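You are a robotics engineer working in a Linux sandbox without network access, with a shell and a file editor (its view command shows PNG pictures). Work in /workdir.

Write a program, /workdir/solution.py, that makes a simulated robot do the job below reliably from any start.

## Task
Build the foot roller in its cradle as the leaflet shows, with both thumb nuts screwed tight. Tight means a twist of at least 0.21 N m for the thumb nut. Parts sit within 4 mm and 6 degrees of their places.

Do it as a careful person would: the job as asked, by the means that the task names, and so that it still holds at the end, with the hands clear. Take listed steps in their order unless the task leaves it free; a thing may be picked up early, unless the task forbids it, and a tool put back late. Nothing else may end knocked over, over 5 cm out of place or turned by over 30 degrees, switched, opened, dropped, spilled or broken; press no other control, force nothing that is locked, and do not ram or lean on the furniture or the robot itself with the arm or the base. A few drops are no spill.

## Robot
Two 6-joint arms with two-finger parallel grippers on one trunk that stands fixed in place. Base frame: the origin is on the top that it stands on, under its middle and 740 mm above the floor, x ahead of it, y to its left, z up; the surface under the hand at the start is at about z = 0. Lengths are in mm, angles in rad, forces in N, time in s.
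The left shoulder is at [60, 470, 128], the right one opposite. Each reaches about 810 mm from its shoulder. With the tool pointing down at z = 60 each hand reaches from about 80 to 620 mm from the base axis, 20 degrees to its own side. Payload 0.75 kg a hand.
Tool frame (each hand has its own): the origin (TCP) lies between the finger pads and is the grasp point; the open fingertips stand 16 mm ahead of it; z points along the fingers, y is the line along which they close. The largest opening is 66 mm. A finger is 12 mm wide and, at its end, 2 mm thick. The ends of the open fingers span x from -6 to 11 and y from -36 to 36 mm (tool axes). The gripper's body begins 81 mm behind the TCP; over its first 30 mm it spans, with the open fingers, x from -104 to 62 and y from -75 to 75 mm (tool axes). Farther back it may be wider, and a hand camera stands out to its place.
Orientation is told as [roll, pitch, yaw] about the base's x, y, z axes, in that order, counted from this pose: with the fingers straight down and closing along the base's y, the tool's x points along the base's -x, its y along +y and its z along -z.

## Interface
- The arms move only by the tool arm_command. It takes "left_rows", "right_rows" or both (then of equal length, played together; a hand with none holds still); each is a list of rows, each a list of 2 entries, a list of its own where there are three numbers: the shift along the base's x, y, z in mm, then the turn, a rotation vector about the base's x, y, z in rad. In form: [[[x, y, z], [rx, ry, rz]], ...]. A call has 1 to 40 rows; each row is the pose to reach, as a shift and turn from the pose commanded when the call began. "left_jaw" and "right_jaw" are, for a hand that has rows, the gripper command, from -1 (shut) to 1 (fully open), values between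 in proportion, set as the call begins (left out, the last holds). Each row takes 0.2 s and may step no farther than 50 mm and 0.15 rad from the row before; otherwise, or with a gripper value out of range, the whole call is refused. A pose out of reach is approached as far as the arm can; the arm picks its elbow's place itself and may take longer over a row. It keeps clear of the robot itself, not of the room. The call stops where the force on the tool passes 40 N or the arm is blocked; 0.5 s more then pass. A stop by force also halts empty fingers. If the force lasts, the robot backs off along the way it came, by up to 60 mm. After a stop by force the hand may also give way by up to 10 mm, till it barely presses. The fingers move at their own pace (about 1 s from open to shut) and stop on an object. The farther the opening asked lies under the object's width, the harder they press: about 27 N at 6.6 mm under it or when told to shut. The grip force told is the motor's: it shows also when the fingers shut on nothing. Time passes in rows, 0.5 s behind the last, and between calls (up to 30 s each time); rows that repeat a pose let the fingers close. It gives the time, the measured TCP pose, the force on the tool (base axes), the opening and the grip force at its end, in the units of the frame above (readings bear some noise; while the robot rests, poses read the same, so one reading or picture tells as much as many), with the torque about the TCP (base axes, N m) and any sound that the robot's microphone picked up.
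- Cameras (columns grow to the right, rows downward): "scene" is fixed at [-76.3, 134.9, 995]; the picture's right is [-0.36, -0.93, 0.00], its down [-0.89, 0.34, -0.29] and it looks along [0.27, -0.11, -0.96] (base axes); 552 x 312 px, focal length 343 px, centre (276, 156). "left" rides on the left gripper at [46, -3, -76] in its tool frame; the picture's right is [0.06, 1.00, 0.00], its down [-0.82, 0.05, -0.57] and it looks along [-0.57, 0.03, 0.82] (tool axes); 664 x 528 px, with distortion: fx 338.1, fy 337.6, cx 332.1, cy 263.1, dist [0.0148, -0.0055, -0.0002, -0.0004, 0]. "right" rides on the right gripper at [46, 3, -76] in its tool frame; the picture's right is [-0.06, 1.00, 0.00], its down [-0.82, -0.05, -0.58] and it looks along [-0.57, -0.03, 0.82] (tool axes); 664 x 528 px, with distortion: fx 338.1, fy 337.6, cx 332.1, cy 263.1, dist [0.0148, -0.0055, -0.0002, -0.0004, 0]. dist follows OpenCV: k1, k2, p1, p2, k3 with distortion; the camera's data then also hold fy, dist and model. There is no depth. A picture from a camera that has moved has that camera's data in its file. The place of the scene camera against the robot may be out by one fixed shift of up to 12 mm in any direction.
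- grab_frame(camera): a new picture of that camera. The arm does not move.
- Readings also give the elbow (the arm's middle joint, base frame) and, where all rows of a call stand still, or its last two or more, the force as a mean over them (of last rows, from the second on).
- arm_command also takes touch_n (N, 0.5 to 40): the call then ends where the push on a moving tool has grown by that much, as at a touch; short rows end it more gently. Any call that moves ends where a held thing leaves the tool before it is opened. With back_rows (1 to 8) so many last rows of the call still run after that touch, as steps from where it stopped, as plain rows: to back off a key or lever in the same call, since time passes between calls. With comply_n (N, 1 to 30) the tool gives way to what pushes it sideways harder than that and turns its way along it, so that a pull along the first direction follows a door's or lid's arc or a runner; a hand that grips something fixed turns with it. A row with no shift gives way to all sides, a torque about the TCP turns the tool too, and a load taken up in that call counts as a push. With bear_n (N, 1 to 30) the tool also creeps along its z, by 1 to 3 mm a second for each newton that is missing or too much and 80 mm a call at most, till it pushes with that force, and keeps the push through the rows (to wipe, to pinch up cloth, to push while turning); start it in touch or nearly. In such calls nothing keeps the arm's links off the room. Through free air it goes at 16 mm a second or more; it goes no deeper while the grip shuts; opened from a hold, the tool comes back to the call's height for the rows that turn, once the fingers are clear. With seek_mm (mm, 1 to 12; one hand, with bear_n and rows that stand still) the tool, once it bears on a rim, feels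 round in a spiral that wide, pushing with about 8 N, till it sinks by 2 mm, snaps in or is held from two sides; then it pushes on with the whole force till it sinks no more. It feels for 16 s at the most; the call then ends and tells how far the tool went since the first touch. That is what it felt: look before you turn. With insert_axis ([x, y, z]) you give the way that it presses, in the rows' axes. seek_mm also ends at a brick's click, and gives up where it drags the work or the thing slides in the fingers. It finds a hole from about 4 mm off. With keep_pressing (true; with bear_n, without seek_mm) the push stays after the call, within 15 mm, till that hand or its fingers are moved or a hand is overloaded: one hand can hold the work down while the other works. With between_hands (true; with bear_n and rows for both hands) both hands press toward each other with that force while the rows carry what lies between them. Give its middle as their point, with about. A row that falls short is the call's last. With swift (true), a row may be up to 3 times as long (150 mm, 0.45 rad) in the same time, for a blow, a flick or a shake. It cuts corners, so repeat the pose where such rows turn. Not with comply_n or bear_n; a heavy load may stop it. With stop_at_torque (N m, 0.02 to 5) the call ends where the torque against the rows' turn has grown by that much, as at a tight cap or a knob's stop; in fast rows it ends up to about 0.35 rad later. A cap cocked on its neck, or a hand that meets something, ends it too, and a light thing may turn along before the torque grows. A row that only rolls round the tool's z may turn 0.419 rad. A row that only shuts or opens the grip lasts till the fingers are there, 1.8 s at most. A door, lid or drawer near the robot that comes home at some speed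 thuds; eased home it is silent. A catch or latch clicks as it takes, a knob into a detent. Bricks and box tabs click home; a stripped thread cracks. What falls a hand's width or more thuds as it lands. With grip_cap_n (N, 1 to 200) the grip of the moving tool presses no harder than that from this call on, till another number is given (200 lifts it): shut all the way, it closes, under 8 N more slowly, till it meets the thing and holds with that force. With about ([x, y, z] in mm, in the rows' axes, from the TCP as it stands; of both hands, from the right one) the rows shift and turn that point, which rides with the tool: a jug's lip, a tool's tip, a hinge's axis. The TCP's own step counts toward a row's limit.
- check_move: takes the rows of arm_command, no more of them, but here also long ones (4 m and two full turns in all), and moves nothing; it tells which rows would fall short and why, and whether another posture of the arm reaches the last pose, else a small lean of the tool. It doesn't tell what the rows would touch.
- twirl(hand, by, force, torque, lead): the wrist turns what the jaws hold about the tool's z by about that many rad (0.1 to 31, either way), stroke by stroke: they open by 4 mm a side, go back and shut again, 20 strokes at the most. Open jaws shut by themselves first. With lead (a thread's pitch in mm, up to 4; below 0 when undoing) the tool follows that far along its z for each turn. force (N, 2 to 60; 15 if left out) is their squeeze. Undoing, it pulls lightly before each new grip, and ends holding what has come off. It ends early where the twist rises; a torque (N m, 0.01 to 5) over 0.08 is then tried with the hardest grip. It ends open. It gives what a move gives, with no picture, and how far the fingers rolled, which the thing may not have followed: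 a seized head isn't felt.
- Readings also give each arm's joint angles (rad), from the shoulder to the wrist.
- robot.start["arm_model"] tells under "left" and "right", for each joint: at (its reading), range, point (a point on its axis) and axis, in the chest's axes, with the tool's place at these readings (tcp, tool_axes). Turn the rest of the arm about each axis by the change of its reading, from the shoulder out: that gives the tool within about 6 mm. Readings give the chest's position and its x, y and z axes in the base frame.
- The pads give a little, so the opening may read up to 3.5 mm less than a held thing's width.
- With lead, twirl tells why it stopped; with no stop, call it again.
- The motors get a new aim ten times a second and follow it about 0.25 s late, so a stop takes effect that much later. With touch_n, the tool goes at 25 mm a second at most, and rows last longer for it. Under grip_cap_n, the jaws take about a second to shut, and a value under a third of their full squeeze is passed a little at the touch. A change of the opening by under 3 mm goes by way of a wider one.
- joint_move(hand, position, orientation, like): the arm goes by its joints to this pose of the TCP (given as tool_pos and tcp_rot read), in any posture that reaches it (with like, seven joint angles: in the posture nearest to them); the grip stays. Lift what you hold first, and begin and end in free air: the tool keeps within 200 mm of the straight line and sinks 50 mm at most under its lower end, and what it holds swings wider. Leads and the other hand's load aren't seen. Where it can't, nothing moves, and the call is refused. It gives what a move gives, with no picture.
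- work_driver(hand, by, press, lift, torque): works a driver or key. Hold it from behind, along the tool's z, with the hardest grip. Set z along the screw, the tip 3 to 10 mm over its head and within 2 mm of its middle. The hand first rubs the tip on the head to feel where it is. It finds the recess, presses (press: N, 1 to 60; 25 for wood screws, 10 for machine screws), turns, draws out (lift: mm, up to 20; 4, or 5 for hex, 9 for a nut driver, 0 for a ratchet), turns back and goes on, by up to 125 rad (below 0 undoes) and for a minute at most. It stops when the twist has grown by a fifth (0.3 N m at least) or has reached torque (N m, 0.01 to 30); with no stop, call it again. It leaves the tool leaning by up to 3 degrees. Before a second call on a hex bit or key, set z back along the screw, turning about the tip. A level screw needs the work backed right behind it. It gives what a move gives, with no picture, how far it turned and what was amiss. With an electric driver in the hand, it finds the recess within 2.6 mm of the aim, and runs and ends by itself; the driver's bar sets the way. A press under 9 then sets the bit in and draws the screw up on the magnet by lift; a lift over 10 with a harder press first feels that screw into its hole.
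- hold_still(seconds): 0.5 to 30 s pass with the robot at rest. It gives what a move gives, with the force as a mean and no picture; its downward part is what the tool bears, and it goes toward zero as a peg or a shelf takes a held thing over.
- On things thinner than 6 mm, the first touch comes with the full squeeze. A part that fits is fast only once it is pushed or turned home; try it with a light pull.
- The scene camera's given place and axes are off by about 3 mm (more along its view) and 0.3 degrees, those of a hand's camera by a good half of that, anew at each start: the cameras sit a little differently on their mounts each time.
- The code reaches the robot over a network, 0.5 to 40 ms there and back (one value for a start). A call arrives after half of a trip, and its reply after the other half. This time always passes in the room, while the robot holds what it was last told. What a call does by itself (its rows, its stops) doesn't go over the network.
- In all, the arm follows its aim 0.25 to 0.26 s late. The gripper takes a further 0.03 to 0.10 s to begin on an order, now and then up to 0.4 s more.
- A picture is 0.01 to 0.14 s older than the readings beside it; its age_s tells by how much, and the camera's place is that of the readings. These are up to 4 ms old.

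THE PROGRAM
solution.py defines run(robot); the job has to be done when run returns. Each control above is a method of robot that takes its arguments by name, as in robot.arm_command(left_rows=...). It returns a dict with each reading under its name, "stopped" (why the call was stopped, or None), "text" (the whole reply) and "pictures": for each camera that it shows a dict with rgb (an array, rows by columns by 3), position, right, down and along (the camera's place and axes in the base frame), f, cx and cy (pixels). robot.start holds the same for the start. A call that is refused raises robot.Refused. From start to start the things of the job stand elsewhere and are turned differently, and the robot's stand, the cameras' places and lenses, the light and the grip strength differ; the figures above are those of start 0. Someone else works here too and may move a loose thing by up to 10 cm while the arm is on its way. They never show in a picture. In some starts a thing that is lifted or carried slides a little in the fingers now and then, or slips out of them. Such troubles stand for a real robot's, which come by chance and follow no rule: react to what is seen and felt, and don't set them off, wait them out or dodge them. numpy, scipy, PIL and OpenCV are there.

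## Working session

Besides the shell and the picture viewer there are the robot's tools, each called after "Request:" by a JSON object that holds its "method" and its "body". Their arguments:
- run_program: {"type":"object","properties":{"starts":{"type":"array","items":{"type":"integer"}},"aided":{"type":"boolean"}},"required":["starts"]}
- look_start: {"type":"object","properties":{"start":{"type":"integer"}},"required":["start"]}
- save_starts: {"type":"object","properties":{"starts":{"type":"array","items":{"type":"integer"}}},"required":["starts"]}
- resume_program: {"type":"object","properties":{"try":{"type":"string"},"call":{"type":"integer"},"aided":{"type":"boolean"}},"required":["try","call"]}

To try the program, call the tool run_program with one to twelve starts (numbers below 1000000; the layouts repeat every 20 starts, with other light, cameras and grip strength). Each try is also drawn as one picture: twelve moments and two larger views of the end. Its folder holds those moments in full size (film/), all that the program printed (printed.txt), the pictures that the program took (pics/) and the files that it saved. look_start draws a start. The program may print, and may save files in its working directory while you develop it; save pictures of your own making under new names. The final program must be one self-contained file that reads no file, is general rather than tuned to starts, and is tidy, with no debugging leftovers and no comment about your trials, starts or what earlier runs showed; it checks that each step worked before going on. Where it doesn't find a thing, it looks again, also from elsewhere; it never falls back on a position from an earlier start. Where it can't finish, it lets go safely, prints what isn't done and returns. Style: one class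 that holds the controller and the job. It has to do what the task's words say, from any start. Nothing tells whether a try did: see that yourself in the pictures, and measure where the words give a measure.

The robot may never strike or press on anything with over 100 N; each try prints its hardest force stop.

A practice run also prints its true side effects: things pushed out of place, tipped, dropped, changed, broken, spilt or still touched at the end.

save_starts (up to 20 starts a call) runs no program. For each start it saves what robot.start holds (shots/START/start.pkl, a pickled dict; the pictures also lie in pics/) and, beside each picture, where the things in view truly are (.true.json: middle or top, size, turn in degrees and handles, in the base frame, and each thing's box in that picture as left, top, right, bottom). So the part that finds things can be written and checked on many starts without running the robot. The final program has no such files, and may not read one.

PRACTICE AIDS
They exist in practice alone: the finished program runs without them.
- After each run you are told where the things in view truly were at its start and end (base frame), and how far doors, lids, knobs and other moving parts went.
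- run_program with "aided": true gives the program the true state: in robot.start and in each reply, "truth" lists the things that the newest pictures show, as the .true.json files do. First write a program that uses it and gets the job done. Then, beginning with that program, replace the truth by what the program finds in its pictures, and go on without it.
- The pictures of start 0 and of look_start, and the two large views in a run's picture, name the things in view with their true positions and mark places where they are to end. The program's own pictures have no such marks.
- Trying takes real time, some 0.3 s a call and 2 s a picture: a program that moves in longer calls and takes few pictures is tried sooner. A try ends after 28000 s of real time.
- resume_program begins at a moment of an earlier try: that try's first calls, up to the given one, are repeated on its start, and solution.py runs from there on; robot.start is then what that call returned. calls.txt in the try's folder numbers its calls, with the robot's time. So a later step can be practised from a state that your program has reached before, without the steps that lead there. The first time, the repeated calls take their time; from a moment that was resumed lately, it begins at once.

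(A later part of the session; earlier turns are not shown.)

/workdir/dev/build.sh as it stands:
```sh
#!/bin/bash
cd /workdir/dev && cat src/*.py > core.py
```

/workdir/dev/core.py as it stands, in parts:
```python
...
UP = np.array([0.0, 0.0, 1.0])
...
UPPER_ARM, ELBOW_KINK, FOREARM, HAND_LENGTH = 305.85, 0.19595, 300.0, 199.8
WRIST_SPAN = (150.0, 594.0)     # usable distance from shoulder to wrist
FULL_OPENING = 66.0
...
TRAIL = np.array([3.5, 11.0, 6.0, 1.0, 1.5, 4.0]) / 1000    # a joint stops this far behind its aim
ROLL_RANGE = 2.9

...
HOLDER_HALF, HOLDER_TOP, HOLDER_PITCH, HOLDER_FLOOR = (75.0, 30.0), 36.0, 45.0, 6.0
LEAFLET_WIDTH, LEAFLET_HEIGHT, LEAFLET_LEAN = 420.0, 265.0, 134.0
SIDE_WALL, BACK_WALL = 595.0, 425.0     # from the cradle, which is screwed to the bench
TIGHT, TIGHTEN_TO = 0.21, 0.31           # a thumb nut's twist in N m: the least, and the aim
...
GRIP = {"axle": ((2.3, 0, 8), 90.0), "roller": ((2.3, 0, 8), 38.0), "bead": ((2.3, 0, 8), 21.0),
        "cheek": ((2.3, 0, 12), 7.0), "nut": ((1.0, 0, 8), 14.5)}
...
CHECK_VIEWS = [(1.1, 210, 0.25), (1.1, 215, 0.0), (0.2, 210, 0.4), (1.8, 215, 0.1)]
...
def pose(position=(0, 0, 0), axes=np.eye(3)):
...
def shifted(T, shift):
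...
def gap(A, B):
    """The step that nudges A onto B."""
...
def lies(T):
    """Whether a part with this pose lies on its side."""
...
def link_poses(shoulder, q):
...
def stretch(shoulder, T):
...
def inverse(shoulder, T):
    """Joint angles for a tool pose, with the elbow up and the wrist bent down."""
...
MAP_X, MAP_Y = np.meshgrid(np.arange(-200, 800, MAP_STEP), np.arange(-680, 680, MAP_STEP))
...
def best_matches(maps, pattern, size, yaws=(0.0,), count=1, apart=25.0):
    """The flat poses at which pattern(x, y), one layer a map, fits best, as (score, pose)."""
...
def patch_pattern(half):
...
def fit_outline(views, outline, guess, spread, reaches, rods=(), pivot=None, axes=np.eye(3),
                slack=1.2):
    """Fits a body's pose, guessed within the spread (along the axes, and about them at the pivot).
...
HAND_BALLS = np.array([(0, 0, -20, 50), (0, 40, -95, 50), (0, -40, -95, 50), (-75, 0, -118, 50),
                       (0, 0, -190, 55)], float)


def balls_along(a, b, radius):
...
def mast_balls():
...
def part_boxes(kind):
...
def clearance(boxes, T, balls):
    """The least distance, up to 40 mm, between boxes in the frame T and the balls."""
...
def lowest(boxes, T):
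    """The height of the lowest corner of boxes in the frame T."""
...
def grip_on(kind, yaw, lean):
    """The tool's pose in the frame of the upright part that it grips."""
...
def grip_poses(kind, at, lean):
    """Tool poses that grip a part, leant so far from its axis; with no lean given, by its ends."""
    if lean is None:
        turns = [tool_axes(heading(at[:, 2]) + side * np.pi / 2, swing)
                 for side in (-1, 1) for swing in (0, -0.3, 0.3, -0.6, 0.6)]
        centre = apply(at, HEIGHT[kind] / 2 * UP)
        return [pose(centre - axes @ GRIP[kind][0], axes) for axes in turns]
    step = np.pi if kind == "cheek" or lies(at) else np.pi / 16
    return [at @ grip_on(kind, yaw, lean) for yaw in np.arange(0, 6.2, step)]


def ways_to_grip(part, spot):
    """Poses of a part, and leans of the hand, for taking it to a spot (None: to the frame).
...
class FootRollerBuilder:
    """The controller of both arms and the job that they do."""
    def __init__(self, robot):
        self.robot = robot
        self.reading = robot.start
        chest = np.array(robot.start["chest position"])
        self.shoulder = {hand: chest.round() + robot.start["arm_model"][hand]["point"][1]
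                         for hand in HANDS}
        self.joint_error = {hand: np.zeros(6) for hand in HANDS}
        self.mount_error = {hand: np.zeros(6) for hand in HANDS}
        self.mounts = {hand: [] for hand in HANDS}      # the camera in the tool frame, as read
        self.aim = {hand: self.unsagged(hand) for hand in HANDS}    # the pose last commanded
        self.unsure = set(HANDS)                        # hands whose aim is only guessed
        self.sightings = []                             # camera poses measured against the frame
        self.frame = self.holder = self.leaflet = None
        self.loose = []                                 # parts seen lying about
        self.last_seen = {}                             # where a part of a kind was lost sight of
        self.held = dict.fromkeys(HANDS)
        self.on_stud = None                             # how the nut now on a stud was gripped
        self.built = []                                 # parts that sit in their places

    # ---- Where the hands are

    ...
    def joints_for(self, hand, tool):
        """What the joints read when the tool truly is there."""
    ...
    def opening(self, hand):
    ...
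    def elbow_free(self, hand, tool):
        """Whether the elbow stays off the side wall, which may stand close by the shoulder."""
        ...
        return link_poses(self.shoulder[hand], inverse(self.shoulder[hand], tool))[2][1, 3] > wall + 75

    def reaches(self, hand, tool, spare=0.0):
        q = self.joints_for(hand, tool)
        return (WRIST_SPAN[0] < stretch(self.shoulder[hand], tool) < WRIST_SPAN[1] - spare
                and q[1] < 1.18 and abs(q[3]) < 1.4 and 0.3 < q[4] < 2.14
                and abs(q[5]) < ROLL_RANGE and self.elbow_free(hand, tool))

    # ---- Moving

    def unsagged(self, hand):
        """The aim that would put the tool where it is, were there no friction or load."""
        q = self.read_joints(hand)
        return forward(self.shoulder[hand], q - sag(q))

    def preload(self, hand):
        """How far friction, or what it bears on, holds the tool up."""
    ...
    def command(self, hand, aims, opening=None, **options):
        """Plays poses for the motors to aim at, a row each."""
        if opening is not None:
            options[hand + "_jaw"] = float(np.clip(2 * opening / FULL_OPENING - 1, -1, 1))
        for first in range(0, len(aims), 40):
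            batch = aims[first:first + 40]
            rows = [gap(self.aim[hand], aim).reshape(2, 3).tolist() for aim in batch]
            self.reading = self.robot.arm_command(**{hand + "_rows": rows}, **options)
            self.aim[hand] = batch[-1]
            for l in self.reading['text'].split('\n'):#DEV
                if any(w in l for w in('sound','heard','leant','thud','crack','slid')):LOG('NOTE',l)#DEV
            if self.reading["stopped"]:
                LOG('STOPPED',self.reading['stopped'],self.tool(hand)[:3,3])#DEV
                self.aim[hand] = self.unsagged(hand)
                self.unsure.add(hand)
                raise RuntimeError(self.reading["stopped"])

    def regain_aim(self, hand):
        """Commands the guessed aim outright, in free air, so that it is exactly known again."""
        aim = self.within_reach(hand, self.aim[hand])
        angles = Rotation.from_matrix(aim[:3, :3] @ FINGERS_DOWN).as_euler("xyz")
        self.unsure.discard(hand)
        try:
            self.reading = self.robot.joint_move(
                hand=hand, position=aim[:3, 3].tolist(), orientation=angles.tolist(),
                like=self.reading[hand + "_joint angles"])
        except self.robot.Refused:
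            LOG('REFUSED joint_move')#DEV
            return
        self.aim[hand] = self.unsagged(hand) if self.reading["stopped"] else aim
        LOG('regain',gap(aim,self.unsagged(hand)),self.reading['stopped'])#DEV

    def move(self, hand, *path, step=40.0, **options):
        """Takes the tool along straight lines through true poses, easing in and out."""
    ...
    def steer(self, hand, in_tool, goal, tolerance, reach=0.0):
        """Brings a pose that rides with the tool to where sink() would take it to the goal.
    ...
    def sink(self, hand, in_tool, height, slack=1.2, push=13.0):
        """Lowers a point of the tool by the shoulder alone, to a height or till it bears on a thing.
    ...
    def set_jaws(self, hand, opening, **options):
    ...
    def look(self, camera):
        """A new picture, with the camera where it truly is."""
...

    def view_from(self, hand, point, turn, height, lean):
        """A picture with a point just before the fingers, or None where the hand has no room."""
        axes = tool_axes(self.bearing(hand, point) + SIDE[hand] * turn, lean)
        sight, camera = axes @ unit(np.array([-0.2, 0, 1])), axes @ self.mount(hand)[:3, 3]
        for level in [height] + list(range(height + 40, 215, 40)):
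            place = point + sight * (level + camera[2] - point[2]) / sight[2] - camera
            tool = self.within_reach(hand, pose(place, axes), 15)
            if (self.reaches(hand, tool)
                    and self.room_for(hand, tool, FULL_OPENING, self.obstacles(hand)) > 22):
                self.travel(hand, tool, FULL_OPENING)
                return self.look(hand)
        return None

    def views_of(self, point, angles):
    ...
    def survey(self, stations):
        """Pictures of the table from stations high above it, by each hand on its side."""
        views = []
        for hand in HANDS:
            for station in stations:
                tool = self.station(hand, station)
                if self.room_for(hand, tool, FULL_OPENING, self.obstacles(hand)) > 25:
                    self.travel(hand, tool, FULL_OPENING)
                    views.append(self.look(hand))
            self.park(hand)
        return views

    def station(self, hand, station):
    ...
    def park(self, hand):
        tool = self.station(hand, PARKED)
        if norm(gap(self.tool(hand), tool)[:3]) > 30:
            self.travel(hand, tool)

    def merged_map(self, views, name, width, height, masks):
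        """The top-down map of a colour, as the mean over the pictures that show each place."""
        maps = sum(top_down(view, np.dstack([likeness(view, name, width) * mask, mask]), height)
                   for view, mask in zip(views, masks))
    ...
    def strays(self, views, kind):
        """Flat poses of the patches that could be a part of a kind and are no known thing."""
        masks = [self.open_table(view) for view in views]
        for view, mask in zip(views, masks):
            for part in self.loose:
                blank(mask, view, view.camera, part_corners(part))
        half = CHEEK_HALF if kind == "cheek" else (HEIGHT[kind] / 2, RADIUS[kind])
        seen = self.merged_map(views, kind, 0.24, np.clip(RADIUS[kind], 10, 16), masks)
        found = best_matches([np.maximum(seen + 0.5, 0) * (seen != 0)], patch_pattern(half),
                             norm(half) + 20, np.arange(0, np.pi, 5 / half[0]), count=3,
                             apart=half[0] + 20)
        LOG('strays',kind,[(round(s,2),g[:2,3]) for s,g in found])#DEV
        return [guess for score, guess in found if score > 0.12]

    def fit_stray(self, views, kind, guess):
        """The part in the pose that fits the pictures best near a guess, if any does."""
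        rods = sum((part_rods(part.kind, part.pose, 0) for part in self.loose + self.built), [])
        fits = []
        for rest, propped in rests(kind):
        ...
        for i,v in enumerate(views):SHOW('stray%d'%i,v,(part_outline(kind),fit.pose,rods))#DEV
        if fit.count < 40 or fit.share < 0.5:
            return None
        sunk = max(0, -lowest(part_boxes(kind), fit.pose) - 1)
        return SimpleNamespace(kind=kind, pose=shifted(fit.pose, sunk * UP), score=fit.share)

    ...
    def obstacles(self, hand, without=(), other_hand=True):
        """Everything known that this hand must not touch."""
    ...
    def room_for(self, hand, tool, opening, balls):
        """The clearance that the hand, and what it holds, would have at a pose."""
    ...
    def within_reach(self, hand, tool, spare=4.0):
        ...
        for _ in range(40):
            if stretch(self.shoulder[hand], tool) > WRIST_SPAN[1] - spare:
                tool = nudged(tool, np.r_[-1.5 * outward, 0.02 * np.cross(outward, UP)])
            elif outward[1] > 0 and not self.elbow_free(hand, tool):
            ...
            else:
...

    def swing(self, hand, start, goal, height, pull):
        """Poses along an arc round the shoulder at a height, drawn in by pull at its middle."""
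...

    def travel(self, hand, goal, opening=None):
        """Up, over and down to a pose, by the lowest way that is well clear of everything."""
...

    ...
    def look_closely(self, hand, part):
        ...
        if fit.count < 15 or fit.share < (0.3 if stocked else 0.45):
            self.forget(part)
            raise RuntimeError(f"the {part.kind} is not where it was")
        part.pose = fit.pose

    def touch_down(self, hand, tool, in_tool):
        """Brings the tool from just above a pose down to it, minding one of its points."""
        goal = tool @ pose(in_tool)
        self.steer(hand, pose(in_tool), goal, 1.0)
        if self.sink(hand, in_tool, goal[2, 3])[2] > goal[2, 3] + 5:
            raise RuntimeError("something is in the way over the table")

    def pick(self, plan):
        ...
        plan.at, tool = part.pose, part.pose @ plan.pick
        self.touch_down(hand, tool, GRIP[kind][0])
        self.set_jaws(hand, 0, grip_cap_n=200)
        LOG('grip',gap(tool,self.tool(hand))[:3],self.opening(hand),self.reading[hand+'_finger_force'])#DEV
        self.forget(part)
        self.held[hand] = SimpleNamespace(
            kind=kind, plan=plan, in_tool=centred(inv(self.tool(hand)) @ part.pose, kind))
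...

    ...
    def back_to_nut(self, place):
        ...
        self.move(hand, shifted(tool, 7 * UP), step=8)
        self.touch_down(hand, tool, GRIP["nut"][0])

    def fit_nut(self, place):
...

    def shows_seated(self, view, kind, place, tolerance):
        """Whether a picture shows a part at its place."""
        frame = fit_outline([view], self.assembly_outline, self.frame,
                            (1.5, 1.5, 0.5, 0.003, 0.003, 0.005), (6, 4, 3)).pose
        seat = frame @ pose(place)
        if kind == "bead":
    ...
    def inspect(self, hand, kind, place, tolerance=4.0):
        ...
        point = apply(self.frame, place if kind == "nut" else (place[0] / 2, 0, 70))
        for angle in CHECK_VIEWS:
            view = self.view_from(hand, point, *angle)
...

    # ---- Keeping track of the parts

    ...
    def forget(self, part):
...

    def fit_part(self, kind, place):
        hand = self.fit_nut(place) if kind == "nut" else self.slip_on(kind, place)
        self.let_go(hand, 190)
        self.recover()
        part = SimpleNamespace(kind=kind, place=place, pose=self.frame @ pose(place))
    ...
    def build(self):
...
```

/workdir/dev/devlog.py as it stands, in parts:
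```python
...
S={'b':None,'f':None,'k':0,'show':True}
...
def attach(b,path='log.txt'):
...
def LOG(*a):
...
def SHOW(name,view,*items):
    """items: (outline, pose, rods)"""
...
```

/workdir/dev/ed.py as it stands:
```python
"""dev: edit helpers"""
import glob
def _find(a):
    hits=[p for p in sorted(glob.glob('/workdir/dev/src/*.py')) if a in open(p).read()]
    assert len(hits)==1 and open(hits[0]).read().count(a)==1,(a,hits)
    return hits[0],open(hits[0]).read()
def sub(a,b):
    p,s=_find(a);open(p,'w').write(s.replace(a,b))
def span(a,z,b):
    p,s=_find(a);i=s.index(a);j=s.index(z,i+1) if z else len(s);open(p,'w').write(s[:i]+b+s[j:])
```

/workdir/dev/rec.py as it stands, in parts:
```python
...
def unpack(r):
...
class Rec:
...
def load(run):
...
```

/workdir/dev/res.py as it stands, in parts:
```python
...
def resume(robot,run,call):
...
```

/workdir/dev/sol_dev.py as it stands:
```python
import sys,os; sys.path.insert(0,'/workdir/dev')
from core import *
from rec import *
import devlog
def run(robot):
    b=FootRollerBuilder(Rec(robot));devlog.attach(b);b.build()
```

```bash
cd /workdir/dev && cp -r src src_016 && python - <<'EOF'
from ed import *
sub('SIDE_WALL, BACK_WALL = 595.0, 425.0     # from the cradle, which is screwed to the bench',
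    'SIDE_WALL, BACK_WALL, TABLE_EDGE = 595.0, 425.0, 385.0      # from the cradle, which is screwed down')
span('    def reaches(self, hand, tool, spare=0.0):','    # ---- Moving','''    def forearm_free(self, hand, tool):
        links = link_poses(self.shoulder[hand], inverse(self.shoulder[hand], tool))
        return clearance(FOREARM_BOXES, links[2], mast_balls()) > 0

    def reaches(self, hand, tool, spare=0.0):
        q = self.joints_for(hand, tool)
        return (WRIST_SPAN[0] < stretch(self.shoulder[hand], tool) < WRIST_SPAN[1] - spare
                and q[1] < 1.18 and abs(q[3]) < 1.4 and 0.3 < q[4] < BEND_RANGE
                and abs(q[5]) < ROLL_RANGE
                and self.elbow_free(hand, tool) and self.forearm_free(hand, tool))

''')
sub('ROLL_RANGE = 2.9','BEND_RANGE, ROLL_RANGE = 2.14, 2.9')
sub('''(0, 0, -190, 55)], float)
''','''(0, 0, -190, 55)], float)
FOREARM_BOXES = np.array([((-42, -42, 0), (42, 42, FOREARM + 30))])
''')
span('''            for l in self.reading['text'].split''','    def regain_aim','''            if self.reading["stopped"] or "out of reach" in self.reading["text"]:
                LOG('STOPPED',[l for l in self.reading['text'].split('\\n') if 'stopped' in l or 'reach' in l],self.tool(hand)[:3,3])#DEV
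                self.aim[hand] = self.unsagged(hand)
                self.unsure.add(hand)
                raise RuntimeError(self.reading["stopped"] or f"the {hand} hand fell short")

''')
sub('''        self.unsure.discard(hand)
        try:''','''        try:''')
sub('''        self.aim[hand] = self.unsagged(hand) if self.reading["stopped"] else aim
''','''        self.aim[hand] = self.unsagged(hand) if self.reading["stopped"] else aim
        if not self.reading["stopped"]:
            self.unsure.discard(hand)
''')
sub('''            self.travel(hand, tool)

''','''            self.travel(hand, tool)
        if hand in self.unsure:
            self.regain_aim(hand)

''')
sub('''            if stretch(self.shoulder[hand], tool) > WRIST_SPAN[1] - spare:
                tool = nudged''','''            if (stretch(self.shoulder[hand], tool) > WRIST_SPAN[1] - spare
                    or self.joints_for(hand, tool)[4] > BEND_RANGE):
                tool = nudged''')
span('    def travel(self, hand, goal',None,'''    def route(self, hand, goal, opening):
        """The lowest way to a pose that is well clear of everything, or None if there is none."""
        start, balls = self.tool(hand), self.obstacles(hand)
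        distance = norm(gap(start, goal)[:3])
        level = (min if norm(gap(start, goal)[:2]) < 1 else max)(start[2, 3], goal[2, 3])
        most, best = min(0, self.room_for(hand, start, opening, balls) - 6), None
        for pull in (0, 70, 140):
            for height in np.arange(level, max(level, 320) + 1, 20):
                path = self.swing(hand, start, goal, height, pull)
                room = min(self.room_for(hand, tool, opening, balls) for tool in path)
                if room > min(18, 6 + distance / 4):
                    return path + [goal]
                if room > most + 2:
                    most, best = room, path + [goal]
        LOG('tight way',most,best is not None)#DEV
        return best

    def travel(self, hand, goal, opening=None):
        """Goes up, over and down to a pose."""
        path = self.route(hand, goal, max(self.opening(hand), opening or 0))
        if path is None:
            raise RuntimeError(f"the {hand} hand has no clear way")
        self.move(hand, *path, opening=opening)

''')
sub('''            if (self.reaches(hand, tool)
                    and self.room_for(hand, tool, FULL_OPENING, self.obstacles(hand)) > 22):
                self.travel(hand, tool, FULL_OPENING)
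                return self.look(hand)
        return None
''','''            if self.reaches(hand, tool) and (view := self.look_from(hand, tool)):
                return view
        return None
''')
sub('''    def view_from(self''','''    def look_from(self, hand, tool):
        """A picture from a pose of the open hand, or None where the hand has no room."""
        if self.room_for(hand, tool, FULL_OPENING, self.obstacles(hand)) > 22:
            if path := self.route(hand, tool, FULL_OPENING):
                self.move(hand, *path, opening=FULL_OPENING)
                return self.look(hand)
        return None

    def view_from(self''')
sub('''or None where the hand has no room."""
        axes =''','''from higher up if need be, or None."""
        axes =''')
sub('''            for station in stations:
                tool = self.station(hand, station)
                if self.room_for(hand, tool, FULL_OPENING, self.obstacles(hand)) > 25:
                    self.travel(hand, tool, FULL_OPENING)
                    views.append(self.look(hand))
''','''            views += [view for station in stations
                      if (view := self.look_from(hand, self.station(hand, station)))]
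''')
sub('''        found = best_matches([np.maximum(seen + 0.5, 0) * (seen != 0)], patch_pattern(half),
                             norm(half) + 20, np.arange(0, np.pi, 5 / half[0]), count=3,
                             apart=half[0] + 20)
''','''        x, y = MAP_X - self.frame[0, 3], MAP_Y - self.frame[1, 3]
        table = (x > -TABLE_EDGE) & (x < BACK_WALL) & (y > -SIDE_WALL) & (seen != 0)
        found = best_matches([np.maximum(seen + 0.5, 0) * table], patch_pattern(half),
                             norm(half) + 20, np.arange(0, np.pi, 5 / half[0]), count=3,
                             apart=half[0] + 20)
''')
sub('''        if fit.count < 40 or fit.share < 0.5:
            return None
        sunk = max(0, -lowest(part_boxes(kind), fit.pose) - 1)
''','''        low = lowest(part_boxes(kind), fit.pose)
        if fit.count < 40 or fit.share < 0.5 or low > HOLDER_TOP + 4:
            return None
        sunk = max(0, -low - 1)
''')
# slide along lying axles
sub('''    step = np.pi if kind == "cheek" or lies(at) else np.pi / 16
    return [at @ grip_on(kind, yaw, lean) for yaw in np.arange(0, 6.2, step)]
''','''    step = np.pi if kind == "cheek" or lies(at) else np.pi / 16
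    slides = (0, -27, 16) if kind == "axle" and abs(lean) > 1.2 else (0,)
    return [at @ shifted(grip_on(kind, yaw, lean), slide * UP)
            for yaw in np.arange(0, 6.2, step) for slide in slides]
''')
sub('''        """Brings the tool from just above a pose down to it, minding one of its points."""
        goal = tool @ pose(in_tool)
        self.steer(hand, pose(in_tool), goal, 1.0)
        if self.sink(hand, in_tool, goal[2, 3])[2] > goal[2, 3] + 5:
            raise RuntimeError("something is in the way over the table")
''','''        """Lowers the tool to a pose just below, minding one of its points; tells if it got there."""
        goal = tool @ pose(in_tool)
        self.steer(hand, pose(in_tool), goal, 1.0)
        return self.sink(hand, in_tool, goal[2, 3])[2] < goal[2, 3] + 5
''')
sub('''        self.touch_down(hand, tool, GRIP[kind][0])
        self.set_jaws(hand, 0, grip_cap_n=200)
        LOG('grip',gap(tool,self.tool(hand))[:3],self.opening(hand),self.reading[hand+'_finger_force'])#DEV
        self.forget(part)
''','''        self.forget(part)
        if not self.touch_down(hand, tool, GRIP[kind][0]):
            raise RuntimeError(f"the fingers do not get down round the {kind}")
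        self.set_jaws(hand, 0, grip_cap_n=200)
        LOG('grip',gap(tool,self.tool(hand))[:3],self.opening(hand),self.reading[hand+'_finger_force'])#DEV
''')
sub('''        self.touch_down(hand, tool, GRIP["nut"][0])
''','''        if not self.touch_down(hand, tool, GRIP["nut"][0]):
            raise RuntimeError("the fingers do not get down round the nut")
''')
EOF
./build.sh && python -c "import core"; grep -n "def centred" -A10 core.py | head -14; cat t33.py
```

```text
783:def centred(in_tool, kind):
784-    """A part's pose in the tool frame after the shut pads have squared it between them."""
785-    pads, across = apply(in_tool, GRIP[kind][1] * UP), in_tool[:3, 1]
786-    if by_ends(inv(in_tool)):
787-        pads, across = apply(in_tool, HEIGHT[kind] / 2 * UP), in_tool[:3, 2]
788-    elif kind != "cheek":
789-        across = unit(np.eye(3)[1] - in_tool[1, 2] * in_tool[:3, 2])
790-    turn = np.cross(across, (0, np.sign(across[1]), 0))
791-    return nudged(in_tool, np.r_[0, -pads[1], 0, turn], pads)
792-
793-
from t30lib import *
import time,sys
np.set_printoptions(suppress=True,precision=2,linewidth=220,legacy='1.25')
b=resume(D,'013_start21',44);devlog.S['b']=None
def show(plan):return plan and (plan.hand,'pick lean %.2f'%(np.pi-tilt(plan.at@plan.pick)),by_ends(plan.pick),'frame' if plan.spot is None else (plan.spot[:2,3].round(),round(tilt(plan.spot),1),'put lean %.2f'%(np.pi-tilt(plan.spot@plan.put))))
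def chain(part):
    place=np.array([p for k,p in STEPS if k==part.kind][1],float);o=[]
    for i in range(4):
        t=time.time();plan=b.best_plan([part],place) or b.plan_relay([part],place)
        o.append((show(plan),'%.0fs'%(time.time()-t)))
        if not plan or plan.spot is None:break
        part.pose=plan.spot
    return o
part=[p for p in b.loose if p.kind=='bead' and p.pose[0,3]>500][0]
print(b.boxed_in(part),chain(part))
rng=np.random.default_rng(0)
base=list(b.loose)
for kind,pitch in [('axle',1.5708)]*6+[('roller',1.5708)]*6+[('bead',1.5708)]*3+[('nut',1.5708)]*3+[('nut',np.pi)]*3:
    b.loose=[p for p in base if KINDS.index(p.kind)>=KINDS.index(kind)]
    while 1:
        T=flat_pose(rng.uniform(0,520),rng.uniform(-450,450),rng.uniform(0,6.3))@resting(kind,pitch)
        if clearance(part_boxes(kind),T,b.obstacles('left',other_hand=False))>0:break
    part=SimpleNamespace(kind=kind,pose=T);b.loose.append(part)
    print(kind,middle(part).round(),round(heading(T[:,2]),1),chain(part),flush=True)
```

```bash
cd /workdir/dev && python - <<'EOF'
from ed import *
sub('''    def shows_seated(self, view, kind, place, tolerance):
        """Whether a picture shows a part at its place."""
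        frame = fit_outline([view], self.assembly_outline, self.frame,
                            (1.5, 1.5, 0.5, 0.003, 0.003, 0.005), (6, 4, 3)).pose
''','''    def shows_seated(self, view, frame, kind, place, tolerance):
        """Whether a picture shows a part at its place on the frame."""
''')
span('''        for angle in CHECK_VIEWS:''','    # ---- Keeping track','''        shares = []
        for view in filter(None, (self.view_from(hand, point, *angle) for angle in CHECK_VIEWS)):
            frame = fit_outline([view], self.assembly_outline, self.frame,
                                (1.5, 1.5, 0.5, 0.003, 0.003, 0.005), (6, 4, 3))
            SHOW('check',view,(self.assembly_outline,self.frame,()))#DEV
            LOG('check frame',frame.count,frame.share)#DEV
            if self.shows_seated(view, frame.pose, kind, place, tolerance):
                return True
            shares.append(frame.share)
        self.upset = max(shares, default=1) < 0.35
        return False

''')
sub('''        self.built = []                                 # parts that sit in their places
''','''        self.built = []                                 # parts that sit in their places
        self.upset = False                              # the frame has left its cradle
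''')
sub('''    def fit_part(self, kind, place):
''','''    def fit_part(self, kind, place):
        if self.upset:
            raise LookupError("the frame no longer stands in its cradle")
''')
EOF
./build.sh; cat t30lib.py; grep -nE "SETBACK|seated\?" ../runs/013_start39/log.txt | tail -22 | cut -c1-140; grep -nE "SETBACK|seated\?" ../runs/013_start33/log.txt | tail -12 | cut -c1-140
```

```text
import os,re,pickle
from res import *
os.chdir('/tmp')
class D:
    start={};Refused=Exception
KN={v:k for k,v in devlog.NAMES.items()}
def setup(s,run='014'):
    run=f'{run}_start{s}'
    cp={m[1]:int(m[0]) for m in re.findall(r'\[(\d+) \d+\] CHECKPOINT (\w+)',open(f'/workdir/runs/{run}/log.txt').read())}
    L=load(run)
    b=resume(D,run,cp['dropped']);devlog.S['b']=None
    views=[];truth=[]
    class R:
        def grab_frame(s,camera):return s.r
    b.robot=R()
    for n in range(cp['dropped']+1,cp['end']+1):
        name,k,r=L[n]
        if 'left_tool_pos' in r:b.reading=r
        for t in r.get('truth') or []:
            if t['name'] in KN and KN[t['name']] in KINDS:
                truth=[u for u in truth if not(u['name']==t['name'] and norm(np.subtract(u['centre'],t['centre']))<12)]+[t]
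        if name=='grab_frame' and k['camera']!='scene':
            b.robot.r=unpack(r);views.append(b.look(k['camera']))
    for t in truth:t['kind']=KN[t['name']]
    return b,views,truth
def crop(view,p,half=45,size=150):
    c=project(view,view.camera,np.array(p,float));d=norm(p-view.camera[:3,3]);h=half*338/d
    M=np.array([[2*h/size,0,c[0]-h],[0,2*h/size,c[1]-h]])
    im=(view.light**(1/2.2)*255).astype(np.uint8)[...,::-1]
    return cv2.warpAffine(im,M,(size,size),flags=cv2.INTER_CUBIC|cv2.WARP_INVERSE_MAP),M
5:[46 97] SETBACK the axle is not where it was
16:[79 140] seated? axle [-46.   0.  13.] 72 0.73 [ 0.13 -0.36  0.14]
27:[104 169] seated? axle [ 0.  0. 13.] 77 0.79 [ 0.6  -0.2   0.82]
38:[124 195] seated? axle [46.  0. 13.] 71 0.72 [ 0.27 -0.37 -0.2 ]
51:[150 232] seated? roller [-46.   0.  26.] 86 0.93 [-1.12  0.1   0.27]
64:[181 270] seated? roller [46.  0. 26.] 90 1.00 [-0.11 -0.88  0.83]
77:[204 300] seated? roller [-46.    0.   75.2] 73 0.75 [-1.45 -1.41  0.36]
90:[231 334] seated? roller [46.   0.  75.2] 77 0.75 [-0.75 -1.16  0.26]
103:[264 375] seated? bead [ 0.  0. 26.] [1 1 0 0 0 0 0 0 0 0 0 0 0 0 0]
104:[266 377] seated? bead [ 0.  0. 26.] [0 0 0 0 0 0 0 0 0 0 0 0 0 0 0]
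105:[268 379] seated? bead [ 0.  0. 26.] [1 1 1 1 1 1 1 1 1 1 0 0 0 0 0]
118:[292 413] seated? bead [ 0.   0.  58.8] [1 1 1 1 1 1 1 1 1 1 0 0 0 0 0]
126:[305 429] SETBACK stopped in row 10 (right hand): the held thing left the tool; the commanded pose is now the measured one
141:[349 497] seated? bead [ 0.   0.  91.6] [1 1 1 1 1 1 1 1 1 1 0 0 0 0 0]
154:[374 528] seated? cheek [  0.    0.  125.5] 137 0.85 [-0.22  0.19  0.38]
173:[440 594] SETBACK the nut is not on its stud
186:[477 644] SETBACK the nut is not on its stud
206:[533 724] SETBACK the nut is not on its stud
212:[556 777] SETBACK the nut is not where it was
220:[625 929] SETBACK the nut is not where it was
229:[693 1071] SETBACK stopped in row 5 (right hand): the force on the tool passed its limit at 50 N (the readings are from after the stop);
233:[699 1079] SETBACK the nut is not where it was
149:[352 478] seated? cheek [  0.    0.  125.5] 127 0.87 [-0.63  0.45  0.71]
183:[461 653] SETBACK stopped in row 5 (right hand): the held thing left the tool; the commanded pose is now the measured one
194:[537 812] SETBACK the nut is not in the fingers
235:[720 1058] SETBACK the nut does not go in
266:[885 1306] seated? nut [-83.4   0.  139.5] 48 0.92 [ 0.1   0.01 -0.87]
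275:[928 1382] SETBACK the nut is not in the fingers
285:[1002 1534] SETBACK the nut is not in the fingers
301:[1068 1645] SETBACK the nut is not on its stud
307:[1133 1779] SETBACK no nut is found within reach
312:[1190 1901] SETBACK no nut is found within reach
319:[1249 2032] SETBACK the nut is not where it was
325:[1314 2164] SETBACK no nut is found within reach
```

```bash
cd /workdir/dev && python - <<'EOF'
from t30lib import *
run='013_start39';L=load(run)
b=resume(D,run,374);devlog.S['b']=None
class R:
    def grab_frame(s,camera):return s.r
b.robot=R();o=[]
for n in range(374,700):
    name,k,r=L[n]
    if 'left_tool_pos' in r:b.reading=r
    if name=='grab_frame' and k['camera']!='scene':
        b.robot.r=unpack(r);v=b.look(k['camera'])
        if norm(v.tool[:2,3]-b.frame[:2,3])<160:
            f=fit_outline([v],b.assembly_outline,b.frame,(1.5,1.5,.5,.003,.003,.005),(6,4,3))
            o.append((n,f.count,round(f.share,2),[t['tilt'] for t in r['truth'] if t['name']=='roller frame']))
print(o)
EOF
cat > /workdir/solution.py <<'EOF'
import sys,os,traceback; sys.path.insert(0,'/workdir/dev')
from core import *
from rec import *
import devlog
def run(robot):
    b=FootRollerBuilder(Rec(robot));devlog.attach(b)
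    try:b.build()
    except Exception as e:
        devlog.LOG('CRASH',traceback.format_exc());print('CRASH',repr(e))
EOF
cp /workdir/solution.py sol_dev.py; timeout 300 python t33.py 2>&1 | head -8 | cut -c1-250
```

```text
[(374, 224, 0.55, [0]), (384, 120, 0.69, [0]), (399, 148, 0.71, [0]), (414, 149, 0.72, [0]), (429, 128, 0.64, [1]), (451, 27, 0.16, [21]), (469, 56, 0.27, [21]), (500, 1, 0.11, [98]), (509, 0, 0.0, [98]), (518, 17, 0.1, [98]), (524, 37, 0.18, [98]), (537, 11, 0.1, [98]), (539, 5, 0.56, [98]), (541, 29, 0.12, [98]), (544, 15, 0.13, [98]), (546, 51, 0.48, [98]), (548, 43, 0.13, [98]), (550, 49, 0.15, [98]), (552, 86, 0.19, [98]), (554, 10, 0.2, [98]), (556, 14, 0.11, [98]), (561, 48, 0.15, [98]), (563, 72, 0.18, [98]), (565, 9, 0.07, [98]), (568, 12, 0.11, [98]), (570, 53, 0.51, [98]), (572, 40, 0.12, [98]), (574, 48, 0.15, [98]), (576, 87, 0.19, [98]), (578, 13, 0.3, [98]), (607, 37, 0.17, [98]), (609, 20, 0.18, [98]), (625, 0, 0.0, [98]), (629, 15, 0.09, [98]), (631, 7, 0.88, [98]), (635, 13, 0.12, [98]), (637, 50, 0.46, [98]), (639, 50, 0.15, [98]), (641, 44, 0.13, [98]), (643, 85, 0.18, [98]), (645, 15, 0.38, [98]), (674, 37, 0.17, [98]), (676, 14, 0.13, [98])]
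False [(('right', 'pick lean 0.45', False, (array([140., -30.]), 0.0, 'put lean 0.45')), '3s'), (('left', 'pick lean 0.00', False, 'frame'), '1s')]
axle [ 331. -207.    6.] 0.3 [(('right', 'pick lean 0.59', False, 'frame'), '0s')]
axle [  9. 282.   6.] -0.5 [(('left', 'pick lean 0.79', False, 'frame'), '0s')]
axle [486. 284.   6.] 0.0 [(('left', 'pick lean 0.10', False, (array([380.,  -2.]), 1.6, 'put lean 0.10')), '1s'), (('right', 'pick lean 0.59', False, 'frame'), '0s')]
axle [ 446. -420.    6.] -1.7 [(('right', 'pick lean 0.69', False, 'frame'), '0s')]
axle [156. -70.   6.] 0.2 [(('right', 'pick lean 0.00', False, (array([ 424., -314.]), 1.6, 'put lean 0.00')), '1s'), (('right', 'pick lean 0.79', False, 'frame'), '0s')]
axle [ 65. 154.   6.] -2.2 [(('left', 'pick lean 0.59', False, 'frame'), '0s')]
roller [510. 167.  19.] -2.2 [(None, '22s')]
```

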